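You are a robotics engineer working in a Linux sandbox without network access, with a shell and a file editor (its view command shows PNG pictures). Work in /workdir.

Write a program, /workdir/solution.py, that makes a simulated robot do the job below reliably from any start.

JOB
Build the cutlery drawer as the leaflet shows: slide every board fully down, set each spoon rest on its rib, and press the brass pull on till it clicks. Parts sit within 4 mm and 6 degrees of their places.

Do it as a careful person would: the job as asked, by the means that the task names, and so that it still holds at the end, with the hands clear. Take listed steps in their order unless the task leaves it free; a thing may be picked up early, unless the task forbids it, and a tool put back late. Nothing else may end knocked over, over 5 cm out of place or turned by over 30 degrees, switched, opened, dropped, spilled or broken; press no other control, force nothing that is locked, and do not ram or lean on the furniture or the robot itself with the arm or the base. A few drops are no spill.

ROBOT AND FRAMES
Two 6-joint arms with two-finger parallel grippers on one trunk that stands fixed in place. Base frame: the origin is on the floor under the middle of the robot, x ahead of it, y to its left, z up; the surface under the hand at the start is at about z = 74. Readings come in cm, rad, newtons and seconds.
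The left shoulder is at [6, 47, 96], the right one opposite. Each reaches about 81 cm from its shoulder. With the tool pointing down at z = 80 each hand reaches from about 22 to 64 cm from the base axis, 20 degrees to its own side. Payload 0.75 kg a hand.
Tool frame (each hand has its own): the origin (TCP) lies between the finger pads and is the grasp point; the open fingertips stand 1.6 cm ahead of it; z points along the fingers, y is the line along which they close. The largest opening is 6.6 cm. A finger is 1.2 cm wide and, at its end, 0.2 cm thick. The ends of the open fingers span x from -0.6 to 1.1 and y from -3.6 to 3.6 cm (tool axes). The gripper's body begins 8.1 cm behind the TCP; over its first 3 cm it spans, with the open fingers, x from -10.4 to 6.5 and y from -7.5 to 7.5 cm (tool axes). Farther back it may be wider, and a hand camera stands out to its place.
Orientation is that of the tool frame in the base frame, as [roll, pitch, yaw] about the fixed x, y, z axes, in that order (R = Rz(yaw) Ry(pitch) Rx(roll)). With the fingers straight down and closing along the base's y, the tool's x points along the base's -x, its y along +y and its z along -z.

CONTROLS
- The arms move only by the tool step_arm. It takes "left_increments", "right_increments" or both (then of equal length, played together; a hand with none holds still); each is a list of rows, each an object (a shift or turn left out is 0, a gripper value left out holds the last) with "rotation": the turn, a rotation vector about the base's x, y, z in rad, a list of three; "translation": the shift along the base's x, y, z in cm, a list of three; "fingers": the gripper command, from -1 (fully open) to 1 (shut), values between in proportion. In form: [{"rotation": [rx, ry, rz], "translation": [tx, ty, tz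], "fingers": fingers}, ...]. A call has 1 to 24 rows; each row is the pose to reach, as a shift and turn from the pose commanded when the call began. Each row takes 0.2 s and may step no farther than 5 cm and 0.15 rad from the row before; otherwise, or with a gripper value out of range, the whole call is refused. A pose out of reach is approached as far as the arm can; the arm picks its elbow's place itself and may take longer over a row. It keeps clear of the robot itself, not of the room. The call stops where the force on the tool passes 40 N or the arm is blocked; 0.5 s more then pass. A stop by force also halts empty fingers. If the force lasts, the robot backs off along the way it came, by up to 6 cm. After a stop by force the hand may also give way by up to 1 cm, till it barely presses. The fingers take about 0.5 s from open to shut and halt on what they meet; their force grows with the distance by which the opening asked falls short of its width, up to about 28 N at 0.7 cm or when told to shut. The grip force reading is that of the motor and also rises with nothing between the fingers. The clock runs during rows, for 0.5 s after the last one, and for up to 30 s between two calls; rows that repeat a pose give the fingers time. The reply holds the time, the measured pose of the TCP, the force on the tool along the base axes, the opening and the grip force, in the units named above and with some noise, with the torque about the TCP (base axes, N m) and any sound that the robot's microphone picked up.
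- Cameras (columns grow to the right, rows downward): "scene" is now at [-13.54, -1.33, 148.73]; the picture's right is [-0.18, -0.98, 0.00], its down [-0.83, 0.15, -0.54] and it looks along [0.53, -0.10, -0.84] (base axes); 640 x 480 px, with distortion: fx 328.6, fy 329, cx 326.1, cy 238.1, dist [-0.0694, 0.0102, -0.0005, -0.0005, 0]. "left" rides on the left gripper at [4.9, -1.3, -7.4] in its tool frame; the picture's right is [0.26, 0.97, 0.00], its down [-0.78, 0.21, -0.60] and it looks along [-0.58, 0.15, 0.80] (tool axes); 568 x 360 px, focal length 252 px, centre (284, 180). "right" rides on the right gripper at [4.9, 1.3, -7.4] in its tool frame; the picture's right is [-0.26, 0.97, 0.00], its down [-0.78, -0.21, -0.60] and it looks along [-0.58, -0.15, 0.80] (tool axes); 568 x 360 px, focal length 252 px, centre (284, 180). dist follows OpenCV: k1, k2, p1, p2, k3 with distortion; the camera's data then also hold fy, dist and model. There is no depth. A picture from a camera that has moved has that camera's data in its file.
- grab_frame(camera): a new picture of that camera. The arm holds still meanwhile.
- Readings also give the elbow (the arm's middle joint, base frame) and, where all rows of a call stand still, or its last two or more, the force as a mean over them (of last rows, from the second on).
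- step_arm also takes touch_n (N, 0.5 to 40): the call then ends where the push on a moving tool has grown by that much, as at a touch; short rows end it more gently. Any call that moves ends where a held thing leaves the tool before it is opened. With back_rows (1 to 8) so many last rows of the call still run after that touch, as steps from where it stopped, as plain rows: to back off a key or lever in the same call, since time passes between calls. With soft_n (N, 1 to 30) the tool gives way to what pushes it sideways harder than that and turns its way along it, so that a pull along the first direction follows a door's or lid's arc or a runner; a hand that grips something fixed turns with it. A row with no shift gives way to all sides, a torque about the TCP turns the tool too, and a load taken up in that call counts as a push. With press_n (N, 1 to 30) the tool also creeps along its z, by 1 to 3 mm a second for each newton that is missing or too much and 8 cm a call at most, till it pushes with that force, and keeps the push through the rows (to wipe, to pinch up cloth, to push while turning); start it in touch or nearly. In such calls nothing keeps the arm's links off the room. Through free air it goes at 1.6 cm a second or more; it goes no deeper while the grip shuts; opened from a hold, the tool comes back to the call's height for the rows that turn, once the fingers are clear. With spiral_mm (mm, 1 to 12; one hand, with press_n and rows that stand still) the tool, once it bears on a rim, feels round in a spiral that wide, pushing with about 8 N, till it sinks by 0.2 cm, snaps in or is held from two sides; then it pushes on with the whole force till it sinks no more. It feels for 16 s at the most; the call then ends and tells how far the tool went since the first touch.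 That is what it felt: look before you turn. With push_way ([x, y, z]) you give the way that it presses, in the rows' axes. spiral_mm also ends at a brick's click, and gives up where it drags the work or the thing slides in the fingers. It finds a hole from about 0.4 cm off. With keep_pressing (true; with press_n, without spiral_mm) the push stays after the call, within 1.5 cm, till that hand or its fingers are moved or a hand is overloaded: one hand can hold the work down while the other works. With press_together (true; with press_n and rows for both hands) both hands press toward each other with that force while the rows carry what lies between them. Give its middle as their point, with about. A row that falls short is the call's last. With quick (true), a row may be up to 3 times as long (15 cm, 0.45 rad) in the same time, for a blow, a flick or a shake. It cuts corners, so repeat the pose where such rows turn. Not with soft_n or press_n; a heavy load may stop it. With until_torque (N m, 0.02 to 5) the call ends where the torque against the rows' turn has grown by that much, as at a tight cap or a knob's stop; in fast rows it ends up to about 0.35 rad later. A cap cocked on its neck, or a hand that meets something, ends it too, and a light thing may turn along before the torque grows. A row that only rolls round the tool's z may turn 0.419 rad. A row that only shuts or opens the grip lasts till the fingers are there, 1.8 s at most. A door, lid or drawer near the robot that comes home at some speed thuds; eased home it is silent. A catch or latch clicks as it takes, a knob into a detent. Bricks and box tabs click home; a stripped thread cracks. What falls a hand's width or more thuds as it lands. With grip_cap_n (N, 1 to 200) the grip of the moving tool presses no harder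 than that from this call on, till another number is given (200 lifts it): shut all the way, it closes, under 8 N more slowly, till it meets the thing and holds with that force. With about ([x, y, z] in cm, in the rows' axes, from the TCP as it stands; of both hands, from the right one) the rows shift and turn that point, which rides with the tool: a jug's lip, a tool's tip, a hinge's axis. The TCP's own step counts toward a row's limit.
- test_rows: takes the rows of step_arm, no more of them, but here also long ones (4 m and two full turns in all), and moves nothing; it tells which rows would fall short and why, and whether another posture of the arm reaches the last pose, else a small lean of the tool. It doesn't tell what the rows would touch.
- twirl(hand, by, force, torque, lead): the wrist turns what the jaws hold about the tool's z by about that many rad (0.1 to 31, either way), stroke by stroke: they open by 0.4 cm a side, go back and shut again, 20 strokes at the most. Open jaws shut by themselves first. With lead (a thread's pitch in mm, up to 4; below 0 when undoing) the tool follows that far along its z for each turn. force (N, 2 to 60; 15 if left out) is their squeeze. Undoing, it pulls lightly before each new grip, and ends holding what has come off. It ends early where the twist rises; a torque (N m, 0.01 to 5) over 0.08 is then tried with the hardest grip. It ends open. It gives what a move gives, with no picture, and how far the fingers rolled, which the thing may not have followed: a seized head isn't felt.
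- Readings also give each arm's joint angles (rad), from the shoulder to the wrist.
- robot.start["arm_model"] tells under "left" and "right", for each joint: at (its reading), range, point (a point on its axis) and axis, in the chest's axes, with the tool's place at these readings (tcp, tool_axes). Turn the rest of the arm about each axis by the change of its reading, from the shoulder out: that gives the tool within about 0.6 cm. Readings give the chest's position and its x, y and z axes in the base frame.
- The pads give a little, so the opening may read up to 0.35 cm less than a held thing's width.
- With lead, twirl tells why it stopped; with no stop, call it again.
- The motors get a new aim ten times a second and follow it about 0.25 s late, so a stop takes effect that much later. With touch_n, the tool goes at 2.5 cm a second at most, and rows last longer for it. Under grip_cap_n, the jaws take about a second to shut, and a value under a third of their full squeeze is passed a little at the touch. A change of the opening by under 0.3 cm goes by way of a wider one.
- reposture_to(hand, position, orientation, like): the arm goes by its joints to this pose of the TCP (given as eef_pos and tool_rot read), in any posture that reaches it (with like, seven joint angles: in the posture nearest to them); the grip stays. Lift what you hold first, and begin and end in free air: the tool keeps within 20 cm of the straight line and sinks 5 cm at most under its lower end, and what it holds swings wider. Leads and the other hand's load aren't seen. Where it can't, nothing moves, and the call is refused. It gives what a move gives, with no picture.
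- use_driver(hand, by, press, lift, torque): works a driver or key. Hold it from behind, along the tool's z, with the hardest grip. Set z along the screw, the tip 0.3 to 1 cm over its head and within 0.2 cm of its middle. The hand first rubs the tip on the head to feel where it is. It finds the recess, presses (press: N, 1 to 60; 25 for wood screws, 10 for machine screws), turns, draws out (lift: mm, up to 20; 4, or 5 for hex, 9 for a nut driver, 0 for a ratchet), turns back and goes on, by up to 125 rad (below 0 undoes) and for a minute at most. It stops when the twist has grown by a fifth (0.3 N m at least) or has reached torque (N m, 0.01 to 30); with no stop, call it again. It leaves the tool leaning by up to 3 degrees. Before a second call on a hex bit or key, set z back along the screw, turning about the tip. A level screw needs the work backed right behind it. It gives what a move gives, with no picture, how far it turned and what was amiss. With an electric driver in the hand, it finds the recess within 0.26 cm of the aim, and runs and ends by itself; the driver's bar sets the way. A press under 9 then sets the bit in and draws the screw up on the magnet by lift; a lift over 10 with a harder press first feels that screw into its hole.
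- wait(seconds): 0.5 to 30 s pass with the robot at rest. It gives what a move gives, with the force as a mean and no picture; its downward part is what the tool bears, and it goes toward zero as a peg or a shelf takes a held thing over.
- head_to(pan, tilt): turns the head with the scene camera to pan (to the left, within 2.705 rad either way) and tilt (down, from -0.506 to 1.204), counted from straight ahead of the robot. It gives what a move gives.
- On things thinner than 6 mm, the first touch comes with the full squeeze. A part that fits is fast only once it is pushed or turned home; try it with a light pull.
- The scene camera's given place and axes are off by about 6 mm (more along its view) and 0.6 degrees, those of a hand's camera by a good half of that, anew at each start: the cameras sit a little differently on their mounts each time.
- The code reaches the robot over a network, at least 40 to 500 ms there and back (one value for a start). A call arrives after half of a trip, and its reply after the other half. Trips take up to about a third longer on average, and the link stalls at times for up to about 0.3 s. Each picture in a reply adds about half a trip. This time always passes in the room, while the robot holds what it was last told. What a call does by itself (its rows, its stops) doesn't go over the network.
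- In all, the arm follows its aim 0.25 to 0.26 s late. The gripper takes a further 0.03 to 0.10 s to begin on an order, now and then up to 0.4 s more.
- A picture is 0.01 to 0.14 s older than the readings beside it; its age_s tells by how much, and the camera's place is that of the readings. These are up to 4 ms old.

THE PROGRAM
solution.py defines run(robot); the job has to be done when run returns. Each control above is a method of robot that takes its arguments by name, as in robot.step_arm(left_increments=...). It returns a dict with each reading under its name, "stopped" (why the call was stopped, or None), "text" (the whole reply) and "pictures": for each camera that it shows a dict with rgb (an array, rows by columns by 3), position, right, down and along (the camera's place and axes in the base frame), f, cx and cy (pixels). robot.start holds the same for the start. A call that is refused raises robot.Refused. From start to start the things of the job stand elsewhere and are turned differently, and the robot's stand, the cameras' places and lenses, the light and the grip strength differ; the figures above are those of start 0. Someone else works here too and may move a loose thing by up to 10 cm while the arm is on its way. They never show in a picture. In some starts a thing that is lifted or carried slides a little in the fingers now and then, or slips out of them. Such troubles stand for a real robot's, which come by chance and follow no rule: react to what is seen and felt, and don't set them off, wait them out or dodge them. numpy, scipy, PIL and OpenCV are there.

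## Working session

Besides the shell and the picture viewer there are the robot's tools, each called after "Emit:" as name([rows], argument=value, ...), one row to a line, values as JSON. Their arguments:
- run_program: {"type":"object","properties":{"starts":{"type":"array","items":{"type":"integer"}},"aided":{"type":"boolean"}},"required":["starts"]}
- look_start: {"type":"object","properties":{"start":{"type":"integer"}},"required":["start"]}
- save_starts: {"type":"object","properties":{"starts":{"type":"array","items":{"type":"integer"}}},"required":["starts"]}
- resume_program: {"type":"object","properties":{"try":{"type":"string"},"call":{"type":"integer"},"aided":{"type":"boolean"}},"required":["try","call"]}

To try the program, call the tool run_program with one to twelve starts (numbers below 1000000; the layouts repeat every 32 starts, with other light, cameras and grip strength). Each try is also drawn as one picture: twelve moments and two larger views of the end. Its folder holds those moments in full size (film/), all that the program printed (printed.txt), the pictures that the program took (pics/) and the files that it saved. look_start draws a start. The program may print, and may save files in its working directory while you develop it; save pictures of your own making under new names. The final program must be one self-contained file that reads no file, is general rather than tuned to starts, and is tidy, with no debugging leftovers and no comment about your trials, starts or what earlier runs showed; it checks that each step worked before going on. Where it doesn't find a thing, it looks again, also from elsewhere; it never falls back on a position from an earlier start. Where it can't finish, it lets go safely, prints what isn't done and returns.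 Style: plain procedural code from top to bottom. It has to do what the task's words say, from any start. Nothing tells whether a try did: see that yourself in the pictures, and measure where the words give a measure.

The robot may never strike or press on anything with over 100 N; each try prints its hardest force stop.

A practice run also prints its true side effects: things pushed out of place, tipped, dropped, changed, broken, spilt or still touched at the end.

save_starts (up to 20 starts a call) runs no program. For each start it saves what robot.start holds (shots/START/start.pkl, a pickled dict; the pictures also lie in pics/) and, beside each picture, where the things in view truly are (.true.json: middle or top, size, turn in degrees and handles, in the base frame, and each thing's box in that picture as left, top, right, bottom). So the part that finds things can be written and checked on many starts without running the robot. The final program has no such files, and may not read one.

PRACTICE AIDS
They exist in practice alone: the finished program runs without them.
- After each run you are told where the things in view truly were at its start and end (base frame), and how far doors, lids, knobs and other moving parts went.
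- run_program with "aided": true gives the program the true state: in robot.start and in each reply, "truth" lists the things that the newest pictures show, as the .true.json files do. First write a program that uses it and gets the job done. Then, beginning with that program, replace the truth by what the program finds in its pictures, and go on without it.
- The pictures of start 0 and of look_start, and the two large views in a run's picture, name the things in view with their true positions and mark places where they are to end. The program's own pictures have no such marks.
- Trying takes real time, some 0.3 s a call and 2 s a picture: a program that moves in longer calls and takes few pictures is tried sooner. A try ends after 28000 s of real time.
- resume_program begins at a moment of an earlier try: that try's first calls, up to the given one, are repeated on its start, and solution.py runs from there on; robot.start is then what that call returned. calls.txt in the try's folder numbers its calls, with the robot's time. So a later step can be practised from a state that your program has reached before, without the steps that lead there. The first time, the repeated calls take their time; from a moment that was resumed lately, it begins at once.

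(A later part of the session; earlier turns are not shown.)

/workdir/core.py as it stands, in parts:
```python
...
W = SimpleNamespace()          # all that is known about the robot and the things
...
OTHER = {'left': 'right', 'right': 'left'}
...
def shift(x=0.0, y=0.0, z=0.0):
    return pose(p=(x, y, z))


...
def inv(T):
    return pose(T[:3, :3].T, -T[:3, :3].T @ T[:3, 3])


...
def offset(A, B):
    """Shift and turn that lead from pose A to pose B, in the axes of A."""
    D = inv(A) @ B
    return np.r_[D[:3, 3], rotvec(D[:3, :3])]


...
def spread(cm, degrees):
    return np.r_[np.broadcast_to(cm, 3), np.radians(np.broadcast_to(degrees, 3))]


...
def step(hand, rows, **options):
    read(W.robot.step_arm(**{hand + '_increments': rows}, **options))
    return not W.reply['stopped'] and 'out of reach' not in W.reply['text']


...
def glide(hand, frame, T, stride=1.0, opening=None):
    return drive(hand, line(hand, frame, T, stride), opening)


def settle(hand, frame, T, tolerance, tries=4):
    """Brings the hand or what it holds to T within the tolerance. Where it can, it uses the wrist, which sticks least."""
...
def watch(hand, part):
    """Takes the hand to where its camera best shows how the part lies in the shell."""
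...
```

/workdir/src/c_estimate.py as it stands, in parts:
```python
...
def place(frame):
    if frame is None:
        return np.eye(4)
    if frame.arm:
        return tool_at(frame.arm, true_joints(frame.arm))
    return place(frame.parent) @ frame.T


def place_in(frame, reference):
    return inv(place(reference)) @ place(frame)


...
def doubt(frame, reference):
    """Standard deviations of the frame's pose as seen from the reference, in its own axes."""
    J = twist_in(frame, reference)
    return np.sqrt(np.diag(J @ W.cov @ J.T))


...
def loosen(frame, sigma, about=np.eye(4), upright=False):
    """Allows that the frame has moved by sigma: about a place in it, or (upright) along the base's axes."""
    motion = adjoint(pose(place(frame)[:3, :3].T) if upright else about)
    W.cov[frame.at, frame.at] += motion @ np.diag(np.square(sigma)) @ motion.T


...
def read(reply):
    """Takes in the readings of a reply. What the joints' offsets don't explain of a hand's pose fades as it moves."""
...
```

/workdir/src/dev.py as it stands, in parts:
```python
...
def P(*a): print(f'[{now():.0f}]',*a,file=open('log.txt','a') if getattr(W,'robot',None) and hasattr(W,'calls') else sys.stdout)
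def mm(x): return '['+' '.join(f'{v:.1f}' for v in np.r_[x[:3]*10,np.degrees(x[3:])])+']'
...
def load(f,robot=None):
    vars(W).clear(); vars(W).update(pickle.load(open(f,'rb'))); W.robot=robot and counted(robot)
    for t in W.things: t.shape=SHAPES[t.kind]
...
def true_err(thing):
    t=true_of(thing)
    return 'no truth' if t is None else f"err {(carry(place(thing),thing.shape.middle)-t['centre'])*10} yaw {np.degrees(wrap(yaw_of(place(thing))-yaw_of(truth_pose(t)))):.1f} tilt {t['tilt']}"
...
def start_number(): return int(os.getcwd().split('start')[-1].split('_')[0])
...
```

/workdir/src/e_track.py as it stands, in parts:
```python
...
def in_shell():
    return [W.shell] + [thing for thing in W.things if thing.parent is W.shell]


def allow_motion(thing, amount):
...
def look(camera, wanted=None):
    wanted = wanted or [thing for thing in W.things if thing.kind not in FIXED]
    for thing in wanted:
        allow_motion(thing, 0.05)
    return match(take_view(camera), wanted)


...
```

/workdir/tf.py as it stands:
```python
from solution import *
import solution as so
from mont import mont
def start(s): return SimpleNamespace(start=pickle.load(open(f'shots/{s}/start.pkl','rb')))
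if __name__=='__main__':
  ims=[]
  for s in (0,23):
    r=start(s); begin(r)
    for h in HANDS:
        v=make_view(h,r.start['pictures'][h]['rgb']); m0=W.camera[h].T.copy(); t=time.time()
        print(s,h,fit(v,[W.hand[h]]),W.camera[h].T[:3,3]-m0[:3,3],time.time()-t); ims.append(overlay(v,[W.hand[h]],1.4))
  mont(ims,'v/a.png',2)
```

```bash
cd /workdir && cat src/f_motion.py src/h_skills.py src/dev.py
```

```text
# ------------------------------------------------------------------ room to move
# Hands, arms and loads are sets of spheres (x, y, z, radius); the things are boxes.

def hand_spheres(hand, opening):
    spheres = [(5.9, 1.5 * MIRROR[hand], -8, 1.7)] + [(x, 0, -12.6, 3.0) for x in (-4, -6.3, -8.6)]
    spheres += [(x, y, -9.5, 1.8) for x in (-1.1, 1.3) for y in np.linspace(-6, 6, 6)]
    spheres += [(0, 0, z, 3.7) for z in (-13, -17, -21)]
    for back in (0.15, 0.5, 0.95, 1.5, 2.2, 3.0, 4.0, 5.2, 6.6, 8.2):
        radius = 0.1 + 0.17 * back
        for x in np.linspace(radius - 0.35 - 0.33 * min(back, 7), 0.8 + 0.21 * back - radius, 3):
            spheres += [(x, s * (opening / 2 + 0.09 * back + radius), 1.62 - back, radius) for s in (-1, 1)]
    return np.array(spheres)


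def moved(T, spheres):
    """The spheres at one or many poses."""
    points = spheres[:, :3] @ np.swapaxes(T[..., :3, :3], -1, -2) + T[..., None, :3, 3]
    return np.concatenate([points, np.broadcast_to(spheres[:, 3:], points.shape[:-1] + (1,))], -1)


def arm_spheres(hand, joints):
    """Spheres of the arm, the hand and what it holds, for a list of postures."""
    riding, load = hand_spheres(hand, W.opening[hand]), W.held[hand]
    if load:
        riding = np.vstack([riding, np.pad(carry(load.T, load.shape.outline), ((0, 0), (0, 1)))])
    tool, elbow, wrist = [np.array(x) for x in zip(*[links(hand, q)[:3] for q in joints])]
    limbs = [a + (elbow - a) * share for a in (wrist, shoulder(hand)) for share in np.linspace(0.15, 1, 6)]
    return np.concatenate([moved(tool, riding), np.pad(np.stack(limbs, 1), ((0, 0), (0, 0), (0, 1)), constant_values=4.5)], 1)


def box_distance(points, low, high):
    beyond = np.maximum(low - points, points - high)
    return np.sqrt((np.maximum(beyond, 0) ** 2).sum(-1)) + np.minimum(beyond.max(-1), 0)


def obstacles(but=()):
    standing = [thing for thing in W.things if thing not in but and thing not in W.held.values()]
    return [(thing.shape, place(thing)) for thing in standing] + [(PLATE, np.eye(4))]


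def room(spheres, things, floor=TABLE_Z):
    """For each set of spheres, its least distance from the table and from the things."""
    points, radius = spheres[..., :3], spheres[..., 3]
    gap = points[..., 2] - floor
    for shape, T in things:
        local = (points - T[:3, 3]) @ T[:3, :3]
        distance = box_distance(local, shape.low, shape.high)
        near = distance - radius < 3
        distance[near] = box_distance(local[near][:, None], shape.boxes[:, :, 0], shape.boxes[:, :, 1]).min(1)
        gap = np.minimum(gap, distance)
    return (gap - radius).min(-1)


def apart(spheres, others):
    """For each set of spheres, its least distance from the others; an arm's place is less sure than a thing's."""
    others = others[(others[:, 3] > 1) | (np.arange(len(others)) % 3 == 0)]
    return np.array([(cdist(s[:, :3], others[:, :3]) - s[:, 3:] - others[:, 3]).min() for s in spheres]) - 1.5


def arm_room(hand, joints):
    spheres, other = arm_spheres(hand, joints), OTHER[hand]
    return np.minimum(room(spheres, obstacles()), apart(spheres, arm_spheres(other, [true_joints(other)])[0]))


# ------------------------------------------------------------------ moving

def finger_command(opening):
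    return float(np.clip(1 - opening / 3.3, -1, 1))


def step(hand, rows, **options):
    read(W.robot.step_arm(**{hand + '_increments': rows}, **options))
    return not W.reply['stopped'] and 'out of reach' not in W.reply['text']


def send(hand, aims, opening=None, **options):
    """Commands the tool through these poses, a row or more for each. Tells whether it ran to the end."""
    poses = [W.aim[hand]]
    for T in aims:
        start, way = poses[-1], offset(poses[-1], T)
        count = int(max(np.linalg.norm(way[:3]) / 4.5, np.linalg.norm(way[3:]) / 0.135)) + 1
        poses += [between(start, T, (k + 1) / count) for k in range(count)]
    poses = poses[1:]
    while poses:
        start, rows = W.aim[hand], []
        for T in poses[:24]:
            turn = rotvec(T[:3, :3] @ start[:3, :3].T)
            if np.linalg.norm(turn) > 1.5:
                break
            rows.append({'translation': (T[:3, 3] - start[:3, 3]).tolist(), 'rotation': turn.tolist()})
            if opening is not None:
                rows[-1]['fingers'] = finger_command(opening)
        if not step(hand, rows, **options):
            W.aim[hand] = tool_at(hand, W.q[hand] + W.sag[hand])
            return False
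        W.aim[hand], poses = poses[len(rows) - 1], poses[len(rows):]
    return True


def strain(hand):
    """By how much each joint's command is ahead of it, the sag aside."""
    return joints_near(hand, W.aim[hand], W.q[hand]) - W.q[hand] - W.sag[hand]


def drive(hand, path, opening=None, hold=1):
    """Leads the joints through free air, with commands that allow for sag and friction, and learns the sag."""
    q, lead, aims, way = W.q[hand], strain(hand), [], np.zeros(6)
    for goal in np.array(path) - W.arm[hand].T:
        lead, way = np.clip(lead + 6 * (goal - q), -DEAD_BAND, DEAD_BAND), np.clip(way + goal - q, -DEAD_BAND, DEAD_BAND)
        q = goal
        aims.append(tool_at(hand, q + W.sag[hand] + lead))
    if not send(hand, aims + aims[-1:] * hold, opening):
        return False
    left = strain(hand)
    W.sag[hand] += np.where(np.abs(way) > 0.9 * DEAD_BAND, left - lead, left - np.clip(left, -DEAD_BAND, DEAD_BAND))
    return True


def paced(hand, corners, pace):
    """Postures, one a row, along straight joint moves between the corners, easing in and out."""
    dense = np.vstack([np.linspace(a, b, 12, endpoint=False) for a, b in zip(corners, corners[1:])] + [corners[-1]])
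    tools = [tool_at(hand, q) for q in dense]
    steps = np.array([offset(a, b) for a, b in zip(tools, tools[1:])])
    length = np.r_[0, np.cumsum(np.max([np.linalg.norm(steps[:, :3], axis=1) / 4, np.linalg.norm(steps[:, 3:], axis=1) / 0.125,
                                        np.abs(np.diff(dense, axis=0)).max(1) / 0.14], 0) + 1e-9)]
    count = int(length[-1] / pace) + 3
    speed = np.minimum(np.minimum(np.arange(count) + 1, count - np.arange(count)), 3.0)
    return np.array([np.interp(np.cumsum(speed) / speed.sum() * length[-1], length, joint) for joint in dense.T]).T


def raised(q, angle):
    return np.clip(q + angle * np.array([0, -1, 0, 0, np.cos(q[3]), 0]), JOINT_LOW, JOINT_HIGH)


def route(hand, goal):
    """Corners of a joint path to the goal that keeps clear of everything, or None."""
    start = true_joints(hand)
    ends = arm_room(hand, [start, goal]) - 0.3
    ways = [[start, goal]] + [[start, raised(start, a), raised(goal, b), goal]
                              for a, b in ((0.1, 0.1), (0.25, 0.05), (0.05, 0.25), (0.25, 0.25), (0.45, 0.45))]
    for _ in range(40):
        via = (start + goal) / 2 + W.random.normal(size=6) * [0.4, 0.3, 0.4, 0.3, 0.3, 0.8]
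        ways.append([start, raised(start, 0.15), raised(via, 0.2), raised(goal, 0.15), goal])
    for corners in ways if ends[1] > -0.3 else []:
        path = paced(hand, corners, 0.5)
        away = [np.abs(path - q).max(1) * 8 + gap for q, gap in zip((start, goal), ends)]
        if (arm_room(hand, path) > np.minimum(np.minimum(*away), 2.5)).all():
            return corners
    return None


def travel(hand, goal, opening=None):
    """Takes the arm to a posture, sending the other one away if it is in the way."""
    if np.abs(goal - true_joints(hand)).max() < 0.03:
        return True
    corners, other = route(hand, goal), OTHER[hand]
    if corners is None and route(other, PARKED) is not None:
        travel(other, PARKED)
        corners = route(hand, goal)
    return corners is not None and drive(hand, paced(hand, corners, 0.75 if W.held[hand] else 1.0), opening)


def joints_to(hand, frame, T, q=None):
    """The posture, near the present one, that brings the hand or what it holds to T."""
    return joints_near(hand, T @ inv(place_in(frame, W.arm[hand])), true_joints(hand) if q is None else q)


def line(hand, frame, T, stride):
    """Postures that take the hand or what it holds straight to T, by about stride a row."""
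    start, path = place(frame), [true_joints(hand)]
    way = offset(start, T)
    count = int(max(np.linalg.norm(way[:3]), 20 * np.linalg.norm(way[3:])) / stride) + 1
    for k in range(count):
        path.append(joints_to(hand, frame, between(start, T, (k + 1) / count), path[-1]))
    return path[1:]


def glide(hand, frame, T, stride=1.0, opening=None):
    return drive(hand, line(hand, frame, T, stride), opening)


def settle(hand, frame, T, tolerance, tries=4):
    """Brings the hand or what it holds to T within the tolerance. Where it can, it uses the wrist, which sticks least."""
    for _ in range(tries):
        now, q = place(frame), true_joints(hand)
        miss = offset(now, T) / tolerance
        if np.abs(miss).max() < 1:
            return True
        J = np.kron(np.eye(2), now[:3, :3].T) @ joint_twists(hand, q, now[:3, 3]) / tolerance[:, None]
        turn = np.linalg.lstsq(J[:, 3:], miss, rcond=None)[0]
        if np.abs(miss - J[:, 3:] @ turn).max() < 0.85:
            drive(hand, [q + np.r_[0, 0, 0, turn]], hold=2)
        else:
            drive(hand, line(hand, frame, T, 0.5), hold=2)
    return np.abs(offset(place(frame), T) / tolerance).max() < 1


def set_fingers(hand, opening):
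    step(hand, [{'fingers': finger_command(opening)}] * 2)


def bearing(hand, frame, T, force, torque=(0, 0, 0)):
    """The command under which the frame, were it at T, would push with this force (N) and torque (N m), in T's axes."""
    q = joints_to(hand, frame, T)
    wrench = np.r_[T[:3, :3] @ force / 100, T[:3, :3] @ torque]
    return tool_at(hand, q - W.arm[hand].T + W.sag[hand] + wrench @ joint_twists(hand, q, T[:3, 3]) / STIFFNESS)
# ------------------------------------------------------------------ taking hold

def lift(hand, height, opening=None):
    """Raises the hand straight up as far as the arm allows, and from the shoulder beyond that."""
    T = place(W.arm[hand])
    straight = max([z for z in np.linspace(0, height, 8) if joints_for(hand, shift(z=z) @ T)[1] > -0.3], default=0)
    path = line(hand, W.arm[hand], shift(z=straight) @ T, 1.0)
    path += [raised(path[-1], z / 50) for z in np.arange(1, height - straight + 0.5)]
    return drive(hand, path, opening)


def above(hand, T, height):
    """A posture with the hand about this high over T."""
    straight = max([z for z in np.linspace(0, height, 8) if joints_for(hand, shift(z=z) @ T)[1] > 0], default=0)
    return raised(joints_for(hand, shift(z=straight) @ T)[0], (height - straight) / 50)


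def let_go(hand, opening):
    set_fingers(hand, opening)
    W.held[hand] = None


def grasp(hand, thing, grip):
    """Brings the fingers round the thing, by sight, and shuts them. Tells whether they hold it."""
    (width, opening), expected = GRIP_SPOTS[thing.kind][3:], place(thing)
    over = thing.shape.high[2] - grip[2, 3] + 2.4
    if not travel(hand, above(hand, expected @ grip, over + 3), opening):
        return False
    if abs(W.opening[hand] - opening) > 0.3:
        set_fingers(hand, opening)
    for height in (over, 0):
        look(hand)
        if not is_seen(thing) or np.linalg.norm(offset(expected, place(thing)) * [1, 1, 1, 8, 8, 8]) > 3:
            return False
        T = shift(z=height) @ place(thing) @ grip
        glide(hand, W.hand[hand], T)
        settle(hand, W.hand[hand], T, spread((0.25, 0.15, 0.25), (1.5, 2, 1.2)), 2)
    set_fingers(hand, 0)
    if abs(W.opening[hand] + 0.12 - width) < 0.3:
        return True
    let_go(hand, opening)
    lift(hand, over + 2)
    return False


def holds(hand):
    return abs(W.opening[hand] + 0.12 - GRIP_SPOTS[W.held[hand].kind][3]) < 0.3


def pick(way):
    hand, part = way.hand, way.part
    if not grasp(hand, part, way.grip):
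        return False
    attach(part, W.hand[hand])
    W.held[hand] = part
    lift(hand, 5)
    loosen(part, spread((0.12, 0.4, 0.12), (4, 2, 3)), way.grip)
    constrain(part, W.hand[hand], inv(way.grip), spread((3, 0.1, 3), (1, 30, 0.6)))
    look(hand)
    return holds(hand)


# ------------------------------------------------------------------ sliding the shell

def drag(hand, grip, path):
    """Leads the gripped shell along the path by sight. Returns the step of the path that it has come to."""
    shell, at, stalled = W.shell, 0, 0
    while stalled < 3:
        before, tool = place(shell), place(W.hand[hand])
        goal = path[min(at + 2, len(path) - 1)]
        lag = offset(before @ grip, tool) * [0.7, 0.7, 0, 0, 0, 0] + np.r_[0, 0, 0, grip[2, :3]] * wrap(yaw_of(tool @ inv(grip)) - yaw_of(before))
        T = goal @ grip @ nudge(lag.clip(-spread(1, 20), spread(1, 20)))
        if joints_for(hand, T)[1] < -0.2 or not glide(hand, W.hand[hand], T, 0.8):
            break
        carried = place(W.hand[hand]) @ inv(tool) @ before
        shell.T = flat(*carried[:2, 3], yaw_of(carried), before[2, 3])
        loosen(shell, spread((0.6, 0.6, 0.02), (0.1, 0.1, 3.5)), upright=True)
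        look('scene', in_shell())
        look(hand, in_shell())
        misses = [np.linalg.norm(offset(place(shell), T) * [1, 1, 0, 0, 0, 14]) for T in path[at:at + 4]]
        at, stalled = at + np.argmin(misses), 0 if np.argmin(misses) else stalled + 1
        if at == len(path) - 1 or W.opening[hand] < 0.6:
            break
    return at


def slide_shell(path):
    for _ in range(5):
        hold = hold_on_shell(path) if len(path) > 1 else None
        if hold is None:
            return
        hand, grip, last = hold
        travel(OTHER[hand], PARKED)
        if not grasp(hand, W.shell, grip):
            return
        path = path[drag(hand, grip, path[:last + 1]):]
        let_go(hand, GRIP_SPOTS['shell'][4])
        lift(hand, 5)
        allow_motion(W.shell, 0.5)
        look(hand, in_shell())
        path[0] = place(W.shell)
        if len(path) < 3:
            return


# ================================================================== DEV
import pickle, time, json, os, sys, traceback
np.set_printoptions(precision=2,suppress=True,linewidth=170)
def overlay(view,wanted=None,scale=2,gap=3):
    view.T=place(W.camera[view.name]); im=cv2.resize(np.clip(view.image[:,:,::-1],0,255).astype(np.uint8),None,fx=scale,fy=scale,interpolation=cv2.INTER_CUBIC)
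    S=edge_samples(view,bodies(),wanted or (W.things+([W.hand[view.name]] if view.name in HANDS else [])),gap)
    if len(S.uv):
        ok=attraction(*edge_profiles(view,S,3),1.3)[0][:,6]>0.25
        for (u,v),o in zip(S.uv,ok): cv2.circle(im,(int(round(((u+.5)*scale-.5)*16)),int(round(((v+.5)*scale-.5)*16))),9,(0,255,0) if o else (0,0,255),-1,cv2.LINE_AA,4)
    return im
NAMES={'drawer shell':'shell','grooved end board':'end board','long divider':'long divider','cross divider':'cross divider','spoon rest':'spoon rest','drawer front':'front','edge pull':'pull','drawer leaflet':'leaflet'}
def truth_pose(t):
    k=NAMES[t['name']]; yaw=np.radians(t['yaw']); sh=SHAPES[k]; c=t['centre']
    if k in('end board','cross divider','spoon rest','front','pull'): yaw+=np.pi/2
    if k=='leaflet': return pose(rot_z(yaw)@LEAFLET_LEAN[:3,:3],c)@shift(z=-14.85)
    return pose(rot_z(yaw),c)@shift(*-sh.middle)
def layout_truth(s):
    th={}
    for c in ['scene','left','right']:
        for t in json.load(open(f'/workdir/shots/{s%32}/pics/000_{c}.true.json'))['things']: th[(t['name'],tuple(t['centre']))]=t
    return [t for t in th.values() if t['name'] in NAMES]
def things_from_truth(s):
    T=layout_truth(s); x=[t for t in T if t['name']=='long divider'][0]['centre'][0]
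    for t in T: add_thing(NAMES[t['name']],None,truth_pose(t),spread((.3,.3,.03),(.3,.3,1.5)))
    for k,p in (('left rack',(x,28.5)),('right rack',(x+3,-34.2)),('stand',(x-14,-32.2))): add_thing(k,None,flat(*p,0),spread((.3,.3,.03),(.1,.1,1)))
    W.shell=[t for t in W.things if t.kind=='shell'][0]; W.table_edge=x-20
def now(): return W.reply['time_s']
def P(*a): print(f'[{now():.0f}]',*a,file=open('log.txt','a') if getattr(W,'robot',None) and hasattr(W,'calls') else sys.stdout)
def mm(x): return '['+' '.join(f'{v:.1f}' for v in np.r_[x[:3]*10,np.degrees(x[3:])])+']'
def dump():
    d={k:v for k,v in vars(W).items() if k not in('robot','reply')}; d['reply']={k:v for k,v in W.reply.items() if k not in('pictures',)}; return d
def save(tag):
    pickle.dump(dump(),open(f'ck_{tag}.pkl','wb')); P('CHECKPOINT',tag,'call',W.calls)
def load(f,robot=None):
    vars(W).clear(); vars(W).update(pickle.load(open(f,'rb'))); W.robot=robot and counted(robot)
    for t in W.things: t.shape=SHAPES[t.kind]
def counted(robot):
    def wrap_(name):
        def f(**k):
            r=getattr(robot,name)(**k); W.calls+=1
            if 'truth' in r and r['truth']: W.truth=r['truth']['things'] if isinstance(r['truth'],dict) else r['truth']
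            if name=='grab_frame': W.rgb=r['pictures'][k['camera']]['rgb']
            if name=='step_arm' and (r['stopped'] or 'out of reach' in r['text']): P('STOP',r['stopped'],[l for l in r['text'].split('\n') if 'reach' in l])
            return r
        return f
    return SimpleNamespace(start=robot.start,Refused=robot.Refused,**{n:wrap_(n) for n in('step_arm','grab_frame','head_to','wait','test_rows','reposture_to')})
SHORT={'shell':'S','end board':'E','long divider':'L','cross divider':'C','spoon rest':'r','front':'F','pull':'P'}
_match=match
def match(view,wanted):
    if hasattr(W,'calls'):
        d=dump(); d['things_wanted']=wanted; d['camera_name']=view.name
        for t in W.things: t.shape=None
        pickle.dump(d,open(f'look{W.calls:04d}.pkl','wb'))
        for t in W.things: t.shape=SHAPES[t.kind]
    lost=_match(view,wanted)
    if hasattr(W,'calls'):
        P(f'  look#{W.calls}',view.name,' '.join(f'{SHORT.get(t.kind,t.kind)}{t.share*100:.0f}' for t in wanted if t.share is not None),f's{getattr(view,"surprise",0):.1f}')
    return lost
def relook(f):
    load(f); return make_view(W.camera_name,W.rgb),W.things_wanted
def true_of(thing):
    c=carry(place(thing),thing.shape.middle); L=[t for t in getattr(W,'truth',[]) if NAMES.get(t['name'])==thing.kind]
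    return min(L,key=lambda t:np.linalg.norm(c-t['centre'])) if L else None
def true_err(thing):
    t=true_of(thing)
    return 'no truth' if t is None else f"err {(carry(place(thing),thing.shape.middle)-t['centre'])*10} yaw {np.degrees(wrap(yaw_of(place(thing))-yaw_of(truth_pose(t)))):.1f} tilt {t['tilt']}"
def traced(name):
    f=globals()[name]
    def g(*a,**k):
        t=time.process_time(); r=f(*a,**k); P(name,*[x if isinstance(x,str) else getattr(x,'kind','') for x in a],'->',r if isinstance(r,(bool,np.bool_,int,np.integer,str)) or r is None else type(r).__name__,f'cpu {time.process_time()-t:.1f}'); return r
    globals()[name]=g
def start_number(): return int(os.getcwd().split('start')[-1].split('_')[0])
def dev_begin(robot):
    begin(robot); W.calls=0; W.robot=counted(robot); things_from_truth(start_number())
    for h in HANDS: calibrate(h,robot.start['pictures'][h]['rgb'])
    for h in HANDS: travel(h,PARKED)
    look('scene')
```

```bash
cd /workdir && cat src/g_plan.py; cat exp.py; cat mk.sh; cat lk.py
```

```text
# ------------------------------------------------------------------ what goes where, and by which grip

QUARTER = np.pi / 2
SEATS = {                      # in the shell's frame, in the order of the leaflet
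    'end board': [flat(END_X[0], 0, QUARTER, FLOOR_Z), flat(END_X[1], 0, -QUARTER, FLOOR_Z)],
    'long divider': [flat(LONG_X, y, 0, FLOOR_Z) for y in LONG_Y],
    'cross divider': [flat(x, 0, QUARTER, FLOOR_Z) for x in CROSS_X],
    'spoon rest': [flat(RIB_X, y, QUARTER, FLOOR_Z) for y in RIB_Y],
    'front': [flat(18.2, 0, QUARTER, 0.3)],
    'pull': [flat(18.2, 0, QUARTER, 7.02)]}
EITHER_WAY = ('cross divider', 'spoon rest')
ENTRY = {'end board': 6.1, 'long divider': 6.1, 'cross divider': 6.1, 'spoon rest': 4.8, 'front': 3.1, 'pull': 1.7}
GRIP_SPOTS = {                 # x of the spots, their y and z, the width there, and the opening that comes to it
    'shell': ((-12.5, -7, -2, 1, 6.7, 12.4), 11.29, 6.0, 1.22, 3.8),
    'end board': ((-2.7, -1.7, 1.7, 2.7), 0, 5.2, 0.9, 2.7),
    'long divider': ((-6, -3, 0, 2, 7), 0, 4.1, 0.6, 2.4),
    'cross divider': ((-2.73, 2.73), 0, 4.3, 0.6, 2.4),
    'spoon rest': ((0,), 0, 2.2, 2.4, 4.4),
    'front': ((-4, 0, 4), 0, 7.2, 1.5, 3.3),
    'pull': ((0,), -1, 2.2, 4.0, 5.8)}


def grips(kind):
    """Tool poses in the thing's frame, and what speaks against each."""
    spots, y, z, _, _ = GRIP_SPOTS[kind]
    choices = list(itertools.product(spots, (y, -y) if kind == 'shell' else (y,), (1, -1), range(-36, 37, 9)))
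    poses = [pose(rot_y(np.radians(lean)) @ np.diag([-side, side, -1]), (x, y, z + 1.6 * np.cos(np.radians(lean)) - 1.6))
             for x, y, side, lean in choices]
    return np.array(poses), np.array([(lean / 27) ** 2 + 0.08 * abs(x) for x, _, _, lean in choices])


def ease_at(hand, tools, lift):
    """How well the hand reaches these poses and those above them."""
    return np.minimum(joints_for(hand, tools)[1], joints_for(hand, shift(z=lift) @ tools)[1] + 0.3)


def pick_quality(hand, part):
    """For each grip: how good it is to pick the part up with; below 0 it can't be done."""
    tools = place(part) @ grips(part.kind)[0]
    spheres = hand_spheres(hand, GRIP_SPOTS[part.kind][4])
    gap = np.min([room(moved(shift(z=z) @ tools, spheres), obstacles(but=[part])) for z in (0, 1.5, 3, 5)], 0)
    return np.minimum(ease_at(hand, tools, 3.5), 10 * (gap - 0.15))


def ways_to_seat(part, seat):
    """The hands, grips and turns by which the part can be picked up and let go in this seat, wherever the shell stands."""
    ways, (poses, costs) = [], grips(part.kind)
    built = [(thing.shape, place_in(thing, W.shell)) for thing in in_shell() if thing is not part]
    for hand in HANDS:
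        quality = pick_quality(hand, part)
        spheres = hand_spheres(hand, GRIP_SPOTS[part.kind][3] + 0.8)
        for turn in (0, np.pi) if part.kind in EITHER_WAY else (0,):
            goal = SEATS[part.kind][seat] @ pose(rot_z(turn))
            clear = room(moved(goal @ poses, spheres), built, 0) > 0.25
            ways += [SimpleNamespace(part=part, seat=seat, goal=goal, hand=hand, grip=poses[k], cost=costs[k],
                                     quality=quality[k]) for k in np.flatnonzero(clear & (quality > 0))]
    return ways


def worth(way, shells):
    """How good a way is with the shell at each of these poses; below 0 it can't be done."""
    ease = np.minimum(ease_at(way.hand, shells @ (way.goal @ way.grip), ENTRY[way.part.kind] + 1), way.quality)
    return np.where(ease > 0, 3 + 2 * np.sqrt(np.clip(ease, 0, 4)) - way.cost, -1)


def open_jobs():
    """For each step of the leaflet that isn't done: the kind of part, its free seats, and the parts still to go in."""
    jobs = []
    for kind, seats in SEATS.items():
        parts = [thing for thing in W.things if thing.kind == kind]
        free = [seat for seat in range(len(seats)) if seat not in [part.seat for part in parts]]
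        if free:
            jobs.append((kind, free, [part for part in parts if part.seat is None]))
    return jobs


def best_way():
    """The best way to go on with the shell where it stands, or None."""
    _, seats, parts = open_jobs()[0]
    ways = [way for part in parts for seat in seats for way in ways_to_seat(part, seat)]
    values = [worth(way, place(W.shell)) for way in ways]
    return ways[np.argmax(values)] if ways and max(values) > 0 else None


# ------------------------------------------------------------------ where the shell should stand

CELL_TURN = np.radians(5)


def shell_routes():
    """The poses to which the shell can be slid, how long the way is, and for each the pose before it on the way."""
    origin, free = np.array([0.0, -60.0]), np.ones((200, 240), np.uint8)
    free[:37] = 0
    others = np.vstack([carry(T, shape.outline) for shape, T in obstacles(but=in_shell())[:-1]])
    others = others[others[:, 2] < TABLE_Z + 9]
    free[tuple(np.clip(np.round((others[:, :2] - origin) * 2).astype(int), 0, (199, 239)).T)] = 0
    distance = cv2.distanceTransform(free, cv2.DIST_L2, 5) / 2
    start = place(W.shell)
    rim = np.vstack([carry(place_in(thing, W.shell), thing.shape.outline) for thing in in_shell()])[:, :2]
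    corners = cv2.boxPoints(cv2.minAreaRect(rim.astype(np.float32)))
    rim = np.vstack([np.linspace(corners[k - 1], corners[k], 24, endpoint=False) for k in range(4)])
    xs = start[0, 3] + np.arange(np.floor(28 - start[0, 3]), np.ceil(66 - start[0, 3]))
    ys = start[1, 3] + np.arange(np.floor(-28 - start[1, 3]), np.ceil(22 - start[1, 3]))
    X, Y, A = np.meshgrid(xs, ys, yaw_of(start) + CELL_TURN * np.arange(72), indexing='ij')
    gap = np.full(X.shape, 9.0)
    for u, v in rim:
        i = np.round((X + u * np.cos(A[0, 0]) - v * np.sin(A[0, 0]) - origin[0]) * 2).astype(int)
        j = np.round((Y + u * np.sin(A[0, 0]) + v * np.cos(A[0, 0]) - origin[1]) * 2).astype(int)
        gap = np.minimum(gap, distance[i.clip(0, 199), j.clip(0, 239)])
    first = np.abs(xs - start[0, 3]).argmin(), np.abs(ys - start[1, 3]).argmin(), 0
    near = (np.hypot(X - X[first], Y - Y[first]) < 2.5) & (np.abs(wrap(A - A[first])) < 0.1)
    usable = near | ((gap > 0.7) & (X > min(W.table_edge + 7, X[first])))
    number = np.where(usable, np.cumsum(usable).reshape(usable.shape) - 1, -1)
    padded = np.pad(np.pad(number, ((1, 1), (1, 1), (0, 0)), constant_values=-1), ((0, 0), (0, 0), (1, 1)), 'wrap')
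    sources, targets, lengths = [], [], []
    for i, j, k in itertools.product(range(3), repeat=3):
        beside = padded[i:i + len(xs), j:j + len(ys), k:k + 72][usable]
        length = np.linalg.norm([i - 1, j - 1, 1.5 * (k - 1)]) * (1 + 3 / (gap[usable] + 0.2) ** 2)
        sources.append(np.flatnonzero(beside >= 0))
        targets.append(beside[beside >= 0])
        lengths.append(length[beside >= 0])
    graph = sparse.csr_matrix((np.concatenate(lengths), (np.concatenate(sources), np.concatenate(targets))))
    length, before = dijkstra(graph, indices=number[first], return_predecessors=True)
    poses = np.array([flat(*cell) for cell in zip(X[usable], Y[usable], A[usable])])
    return poses, np.where(gap[usable] > 1, length, np.inf), before


def better_shell_path():
    """The way to the pose in which the most of the next parts can go in."""
    poses, length, before = shell_routes()
    cells = np.flatnonzero(np.isfinite(length))
    cells = W.random.permutation(cells)[:3000]
    score, going = -0.03 * length[cells], np.ones(len(cells), bool)
    for number, (kind, seats, parts) in enumerate(open_jobs()):
        values = []
        for seat in seats:
            ways = sorted((way for part in parts for way in ways_to_seat(part, seat)), key=lambda way: way.quality)
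            ways = {(way.hand, *(way.goal @ way.grip).round(2).ravel()): way for way in ways}
            value = np.max([worth(way, poses[cells]) for way in ways.values()] + [np.full(len(cells), -1)], 0)
            values.append(np.where((poses[cells] @ SEATS[kind][seat])[:, 0, 3] > W.table_edge, value, -1))
        score += going * np.maximum(values, 0).sum(0) / (1 + 0.3 * number)
        if number == 0:
            score[np.max(values, 0) < 0] = -np.inf
        going &= np.min(values, 0) > 0
    if not len(cells) or not np.isfinite(score.max()):
        return None
    path = [cells[score.argmax()]]
    while before[path[-1]] >= 0:
        path.append(before[path[-1]])
    return poses[path[::-1]]


def hold_on_shell(path):
    """The hand and grip that take the shell farthest along the path with the least twist, and how far that is."""
    (poses, costs), options = grips('shell'), []
    built = [(thing.shape, place_in(thing, W.shell)) for thing in in_shell()[1:]]
    tools = path[:, None] @ poses
    ahead = np.array([offset(T, path[min(k + 3, len(path) - 1)]) for k, T in enumerate(path)])[:, None]
    lever = poses[:, 0, 3] * ahead[..., 1] - poses[:, 1, 3] * ahead[..., 0]
    torque = np.abs(120 * ahead[..., 5] - lever) / (np.linalg.norm(ahead * [1, 1, 0, 0, 0, 11], axis=-1) + 1e-6)
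    for hand in HANDS:
        spheres = hand_spheres(hand, GRIP_SPOTS['shell'][4])
        good = (joints_for(hand, tools)[1] > 1.2) & (room(moved(poses, spheres), built, 0) > 0.3)
        good[0] &= ease_at(hand, tools[0], 3.5) > 0.3
        for k in range(0, len(path), 3):
            good[k, good[k]] = room(moved(tools[k, good[k]], spheres), obstacles(but=in_shell())) > 0.5
        good = good.cumprod(0)
        score = (good * np.clip(1.3 - torque / 12, 0.1, 1)).sum(0) - costs
        options += [(score[k], hand, poses[k], good[:, k].sum() - 1) for k in np.flatnonzero(good.sum(0) > 1)]
    return max(options, key=lambda option: option[0])[1:] if options else None


# ------------------------------------------------------------------ where to look from

def viewpoints(hand, spots, distances):
    """Postures, clear of everything, from which the hand's camera faces one of the spots."""
    count, lens = 1500, W.lens[hand]
    heading, drop = W.random.uniform(-np.pi, np.pi, count), W.random.uniform(0.35, 1.45, count)
    sight = np.c_[np.cos(heading) * np.cos(drop), np.sin(heading) * np.cos(drop), -np.sin(drop)]
    eyes = spots[W.random.integers(len(spots), size=count)] - sight * W.random.uniform(*distances, (count, 1))
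    raise_aim = rot_x(np.arctan(-0.5 * lens.K[1, 2] / lens.K[1, 1]))
    cameras = np.array([pose(rot_z(a) @ rot_y(QUARTER + b) @ rot_z(roll) @ raise_aim, eye)
                        for a, b, roll, eye in zip(heading, drop, W.random.uniform(-np.pi, np.pi, count), eyes)])
    joints, ease = joints_for(hand, cameras @ inv(place_in(W.camera[hand], W.arm[hand])))
    joints = joints[(ease > 1) & (np.abs(joints[:, 3]) < 1.7)][:120]
    return joints[arm_room(hand, joints) > 3] if len(joints) else joints


def expected_doubt(hand, q, part, prior):
    """How unsure the part's ends would still be, relative to the shell, after a picture from this posture."""
    now, W.q[hand] = W.q[hand], q - W.arm[hand].T
    view = SimpleNamespace(name=hand, K=W.lens[hand].K, size=W.lens[hand].size, T=place(W.camera[hand]))
    scene = bodies()
    S = edge_samples(view, scene, [W.shell, part] + in_shell()[1:], 8.0)
    W.q[hand] = now
    G = sample_twists(view, S) @ adjoint(place(part))
    J = np.c_[G * (S.body == [body[0] for body in scene].index(part))[:, None], G]
    information = J.T @ (J * sample_weights(view, S, np.where(np.abs(S.sign) > 0.25, 1.5, 0.2))[:, None])
    information += np.diag(np.r_[prior, spread(0.5, 1)] ** -2.0)
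    half = part.shape.high[0]
    return np.sqrt(np.diag(np.linalg.inv(information))[:6] @ np.array([1, 1.5, 0.7, 2, 0.7 * half, 1.5 * half]) ** 2)


def watch(hand, part):
    """Takes the hand to where its camera best shows how the part lies in the shell."""
    if W.opening[hand] < 6:
        set_fingers(hand, 6.6)
    ends = carry(place(part), [(x * part.shape.high[0], 0, 0) for x in (-0.9, -0.4, 0.4, 0.9)])
    joints, now = viewpoints(hand, ends, (15, 32))[:30], true_joints(hand)
    if arm_room(hand, [now])[0] > 3:
        joints = np.vstack([now, joints])
    prior = np.maximum(doubt(part, W.shell) * 2, spread(0.08, 0.3))
    costs = [expected_doubt(hand, q, part, prior) * (1 + 0.08 * np.abs(q - now).max() + 0.1 * (q != now).any()) for q in joints]
    for k in np.argsort(costs)[:4]:
        if route(hand, joints[k]) is not None:
            return travel(hand, joints[k])
    return False
for n in ('grasp','pick','drag','slide_shell','better_shell_path','watch','best_way'): traced(n)
_glide=glide
def run(robot):
    dev_begin(robot)
    for _ in range(3):
        way=best_way()
        if way and _: break
        path=better_shell_path(); P('path',len(path),path[0][:2,3],np.degrees(yaw_of(path[0])),path[-1][:2,3],np.degrees(yaw_of(path[-1])))
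        slide_shell(path); P('shell',place(W.shell)[:2,3],np.degrees(yaw_of(place(W.shell))),true_err(W.shell))
    hand,part=way.hand,way.part; P('way',hand,way.seat,way.grip[:3,2:].T.ravel())
    if not pick(way): return
    P(true_err(part),mm(offset(inv(way.grip),part.T)),W.opening)
    hover=lambda z: place(W.shell)@shift(z=ENTRY[part.kind]+z)@way.goal
    P(travel(hand,above(hand,hover(0)@inv(part.T),3)))
    near=[part]+in_shell(); other=OTHER[hand]
    glide(hand,part,hover(1.2)); look(hand,near); look('scene',near); W.way=way
    for k in range(2):
        watch(other,part); look(other,near); P(mm(offset(hover(0),place(part))),'sd',mm(doubt(part,W.shell)*10),true_err(part),'|',true_err(W.shell))
    save('hover')
    for k in range(8):
        J=viewpoints(other,carry(place(part),[(x,0,0) for x in(-9,0,9)]),(15,32))
        if travel(other,J[0]): look(other,near); P(mm(offset(hover(0),place(part))),'sd',mm(doubt(part,W.shell)*10),true_err(part),'|',true_err(W.shell))
#!/bin/sh
cd /workdir; cat src/[a-y]_*.py > core.py
if [ "$1" = final ]; then cp core.py solution.py; else cat core.py src/dev.py ${1:-exp.py} > solution.py; fi
from tf import *
# usage: lk.py run:call[:raw] ... ; shows fits
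ims=[];lab=[]; sc=float(os.environ.get('S',1.3))
for a in sys.argv[1:]:
    p=a.split(':'); import glob; v,w=relook(glob.glob(f'runs/{p[0]}*/look{int(p[1]):04d}.pkl')[0]) if '_' in p[0] else relook(glob.glob(f'runs/{p[0]}_*/look{int(p[1]):04d}.pkl')[0])
    if 'pre' not in p: so._match(v,w)
    im=overlay(v,w,sc,5) if 'raw' not in p else cv2.resize(v.image[:,:,::-1].clip(0,255).astype(np.uint8),None,fx=sc,fy=sc,interpolation=cv2.INTER_CUBIC)
    ims.append(im); lab.append(a+' '+' '.join(f'{SHORT[t.kind]}{t.share*100:.0f}' for t in w if t.share is not None))
mont(ims,'v/a.png',int(os.environ.get('C',2)),labels=lab)
```

View /workdir/start0/pics/000_scene.png

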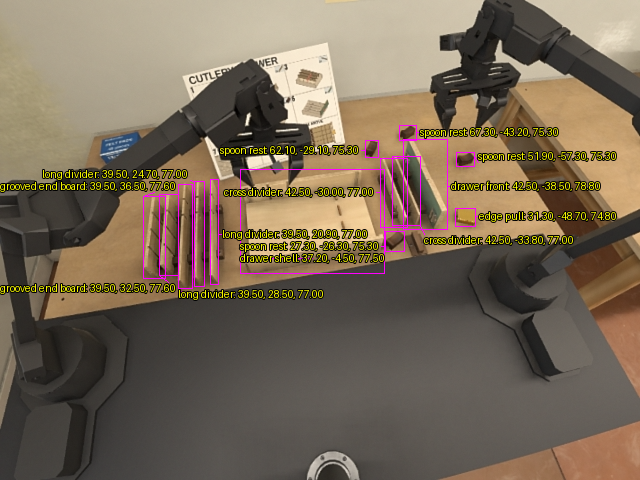

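```bash
cd /workdir && sed -i 's/^IN_HAND = .*/IN_HAND = spread((0.15, 0.01, 0.15), (0.3, 3, 0.15))/' src/e_track.py && ls runs/019_start0 | head -30 && tail -n 25 runs/019_start0/log.txt && cat > exp.py <<'EOF'
def state(tag,part,seatT):
    P(tag,mm(offset(place(W.shell)@seatT,place(part))),'sd',mm(doubt(part,W.shell)*10),'inhand',mm(offset(inv(W.way.grip),part.T)),true_err(part),'|',true_err(W.shell))
def run(robot):
    s=start_number(); load(f'/workdir/runs/019_start{s}/ck_hover.pkl',robot); read(robot.start)
    way=W.way; hand,part=way.hand,way.part; other=OTHER[hand]; near=[part]+in_shell()
    top=shift(z=6.1)@way.goal
    allow_motion(part,1); look(other,near); look(hand,near); look('scene',near); state('0',part,top)
    watch(other,part); look(other,near); state('1',part,top)
    T=place(W.shell)@shift(z=0.5)@top
    glide(hand,part,T,0.3); look(other,near); state('2',part,top)
    settle(hand,part,T,spread((.12,.1,.3),(3,1,.4)),2); look(other,near); state('3',part,top)
    for k in range(3):
        step(hand,[{}]*4,press_n=8,spiral_mm=4,push_way=[0,0,-1]); P([l for l in W.reply['text'].split('\n') if not l.startswith(('left','right','chest','head'))], W.reply[hand+'_force'])
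        allow_motion(part,0.7); loosen(W.shell,spread((.1,.1,0),(0,0,.3)),upright=True); look(other,near); look(hand,near); state('sp',part,top)
        if place_in(part,W.shell)[2,3]<1.2: break
EOF
./mk.sh
```

```text
calls.txt
ck_hover.pkl
film
film.png
log.txt
look0003.pkl
look0005.pkl
look0008.pkl
look0014.pkl
look0015.pkl
look0017.pkl
look0018.pkl
look0020.pkl
look0021.pkl
look0023.pkl
look0024.pkl
look0026.pkl
look0027.pkl
look0029.pkl
look0030.pkl
look0032.pkl
look0033.pkl
look0035.pkl
look0036.pkl
look0038.pkl
look0039.pkl
look0041.pkl
look0042.pkl
look0044.pkl
look0045.pkl
[75]   look#60 left S104 E83 E77 L97 L90 L82 s2.6
[75] pick  -> True cpu 0.7
[75] err [-1.39  1.75 -2.44] yaw -0.7 tilt 1 [0.4 -0.2 -0.5 0.7 0.8 -0.7] {'left': 0.83, 'right': 6.6}
[83] True
[84]   look#64 left E71 S88 s1.9
[84]   look#65 scene E38 S63 s1.1
[89] watch right end board -> True cpu 0.4
[89]   look#67 right E98 S84 s3.5
[89] [5.1 1.0 8.3 -0.8 -1.5 -0.0] sd [4.8 2.2 4.3 1.7 2.4 1.4] err [ 0.93  0.17 -1.07] yaw -1.2 tilt 2 | err [ 0.61  0.7  -0.94] yaw -0.2 tilt 0
[89] watch right end board -> True cpu 0.4
[89]   look#68 right E97 S83 s2.3
[89] [4.8 1.0 8.7 -0.9 -1.7 0.0] sd [4.0 1.9 3.6 1.5 1.6 1.1] err [ 0.98  0.21 -0.68] yaw -1.2 tilt 2 | err [ 0.71  1.   -0.95] yaw -0.2 tilt 0
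[89] CHECKPOINT hover call 68
[102]   look#73 right E74 S83 s2.6
[102] [2.2 4.1 4.8 0.8 -2.6 1.6] sd [7.7 10.6 14.9 7.4 8.6 11.3] err [-0.27 -3.56 -2.84] yaw 0.4 tilt 2 | err [ 0.54  0.58 -0.97] yaw -0.2 tilt 0
[109]   look#76 right E67 S86 s3.4
[109] [5.0 2.9 7.6 -1.5 -1.9 0.8] sd [10.4 7.8 8.3 5.1 2.3 2.3] err [-1.28 -0.92  0.96] yaw -0.6 tilt 2 | err [-0.14  0.29 -0.82] yaw -0.4 tilt 0
[113]   look#78 right E78 S92 s3.2
[113] [1.9 9.1 3.1 5.4 1.6 -0.5] sd [7.3 9.4 19.0 5.3 5.8 4.2] err [-3.86 -2.65 -3.68] yaw -1.8 tilt 2 | err [-0.3   0.07 -0.81] yaw -0.4 tilt 0
[122]   look#82 right E77 S85 s1.5
[122] [7.4 11.0 7.6 7.8 -2.8 0.3] sd [39.8 3.8 15.2 2.9 7.4 2.1] err [-4.87  0.2   1.68] yaw -1.3 tilt 2 | err [-0.4  -0.17 -0.82] yaw -0.4 tilt 0
[126]   look#84 right E87 S73 s2.7
[126] [8.4 11.0 8.0 7.8 -3.0 0.0] sd [3.0 4.1 6.2 2.9 3.5 2.0] err [-5.37  0.2   2.04] yaw -1.5 tilt 2 | err [-0.85 -0.89 -0.81] yaw -0.3 tilt 0
[148]   look#92 right S96 s1.0
[148] [461.5 -171.4 259.1 -2.7 15.6 90.6] sd [26.4 18.2 18.3 4.4 5.2 3.8] err [ 2.22 -2.11  0.27] yaw -1.4 tilt 13 | err [-0.89 -1.   -0.8 ] yaw -0.3 tilt 0
```

Emit:
resume_program(try="019_start0", call=68, aided=true)

```text
start 0: the program ran to its end; ended at 152 s after 18 calls; force stops 0; side effects: cutlery end1 is still touched; picture: runs/020_start0/film.png
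truly, at the start (base frame, cm): drawer shell middle [37.2, -4.5, 77.5], turned 90.0 degrees; grooved end board middle [39.5, 36.5, 77.6], turned -90.0 degrees; grooved end board middle [39.5, 32.5, 77.6], turned -90.0 degrees; long divider middle [39.5, 28.5, 77.0], turned 0.0 degrees; long divider middle [39.5, 24.7, 77.0], turned 0.0 degrees; long divider middle [39.5, 20.9, 77.0], turned 0.0 degrees; cross divider middle [42.5, -30.0, 77.0], turned -90.0 degrees; cross divider middle [42.5, -33.8, 77.0], turned -90.0 degrees; spoon rest middle [51.9, -57.3, 75.3], turned -171.0 degrees; spoon rest middle [67.3, -43.2, 75.3], turned 27.0 degrees; spoon rest middle [62.1, -29.1, 75.3], turned 55.0 degrees; spoon rest middle [27.3, -26.3, 75.3], turned 30.0 degrees; drawer front middle [42.5, -38.5, 78.8], turned -90.0 degrees; edge pull middle [31.3, -48.7, 74.8], turned -25.0 degrees
truly, at the end (base frame, cm): drawer shell middle [38.1, 3.2, 77.5], turned 3.0 degrees; grooved end board middle [39.5, 36.5, 77.6], turned -90.0 degrees; grooved end board middle [22.4, 1.6, 81.0], turned 3.0 degrees; long divider middle [39.5, 28.5, 77.0], turned 0.0 degrees; long divider middle [39.5, 24.7, 77.0], turned 0.0 degrees; long divider middle [39.5, 20.9, 77.0], turned 0.0 degrees; cross divider middle [42.5, -30.0, 77.0], turned -90.0 degrees; cross divider middle [42.5, -33.8, 77.0], turned -90.0 degrees; spoon rest middle [51.9, -57.3, 75.3], turned -171.0 degrees; spoon rest middle [62.1, -29.1, 75.3], turned 55.0 degrees; spoon rest middle [27.3, -26.3, 75.3], turned 30.0 degrees; drawer front middle [42.5, -38.5, 78.8], turned -90.0 degrees; edge pull middle [31.3, -48.7, 74.8], turned -25.0 degrees
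```

```bash
cd /workdir && cat runs/020_start0/log.txt
```

```text
[89]   look#69 right E101 S68 s4.2
[89]   look#70 left E69 S90 s1.4
[89]   look#71 scene E43 S64 s0.9
[89] 0 [3.6 -2.0 7.9 -1.0 -1.8 1.0] sd [5.5 3.0 3.8 1.5 2.7 1.7] inhand [1.9 -0.4 1.2 -0.3 -0.1 -0.7] err [ 0.51  0.8  -0.54] yaw -1.0 tilt 2 | err [ 0.36  0.16 -0.93] yaw -0.1 tilt 0
[89]   look#72 right E101 S85 s2.3
[89] 1 [3.1 -1.7 8.0 -1.0 -1.9 1.1] sd [3.3 1.7 3.0 1.3 1.4 1.0] inhand [1.9 -0.4 1.2 -0.3 -0.1 -0.7] err [ 0.5  -0.37 -0.39] yaw -1.0 tilt 2 | err [ 0.63  0.4  -0.9 ] yaw -0.2 tilt 0
[93]   look#74 right E100 S86 s1.9
[93] 2 [5.5 1.5 1.6 0.2 -1.0 0.1] sd [4.7 2.3 4.4 1.5 1.5 1.1] inhand [1.9 -0.4 1.3 -0.3 -0.0 -0.6] err [ 0.78  0.25 -0.77] yaw -1.1 tilt 1 | err [ 0.6   0.26 -0.9 ] yaw -0.2 tilt 0
[96]   look#77 right E102 S85 s1.5
[96] 3 [-0.6 -0.1 8.2 0.4 -0.1 0.1] sd [5.3 2.5 4.5 1.5 1.5 1.1] inhand [1.9 -0.4 1.3 -0.3 -0.1 -0.6] err [ 0.71  0.08 -0.21] yaw -1.1 tilt 1 | err [ 0.53  0.45 -0.91] yaw -0.2 tilt 0
[117] ['time_s: 116.7', 'the left tool went since the first touch: [0.0, -0.07, -0.39]'] [4.8, -9.7, 10.0]
[117]   look#79 right E91 S82 s2.5
[117]   look#80 left E82 S79 s2.3
[117] sp [-16.9 -3.1 -27.6 -0.7 16.8 -0.3] sd [4.6 2.0 3.8 1.9 2.5 1.4] inhand [-8.1 -0.2 0.5 -0.6 14.9 0.1] err [ 0.55  0.51 -0.23] yaw -0.5 tilt 18 | err [ 0.54  0.72 -0.87] yaw -0.0 tilt 0
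[134] ['time_s: 134.2', 'the left tool went since the first touch: [0.03, -0.02, -0.29]'] [4.9, -15.5, 9.8]
[134]   look#82 right E88 S82 s3.3
[134]   look#83 left E74 S82 s2.7
[134] sp [-16.4 -2.1 -28.5 -0.4 16.5 -0.9] sd [4.6 1.9 3.6 1.7 2.6 1.3] inhand [-7.3 0.0 2.7 -0.1 13.2 -0.2] err [ 0.18  1.16 -0.08] yaw -0.1 tilt 17 | err [ 0.01  0.83 -0.86] yaw -0.1 tilt 0
[152] ['time_s: 151.5', 'the left tool went since the first touch: [0.01, -0.08, -0.18]'] [5.1, -9.0, 10.2]
[152]   look#85 right E82 S85 s4.0
[152]   look#86 left E78 S80 s2.3
[152] sp [-18.0 -2.0 -28.3 -1.3 16.8 -0.6] sd [4.6 1.9 3.6 1.7 2.7 1.3] inhand [-8.4 -0.5 4.5 -0.6 14.8 -0.6] err [-0.01  0.7   0.03] yaw -1.3 tilt 17 | err [ 0.48  0.75 -0.86] yaw -0.5 tilt 0
```

```bash
cd /workdir && rm -f v/a.png; S=1.1 C=2 python lk.py 020:77:raw 020:79:raw 020:80:raw 020:85:raw
```

```text
(no output)
```

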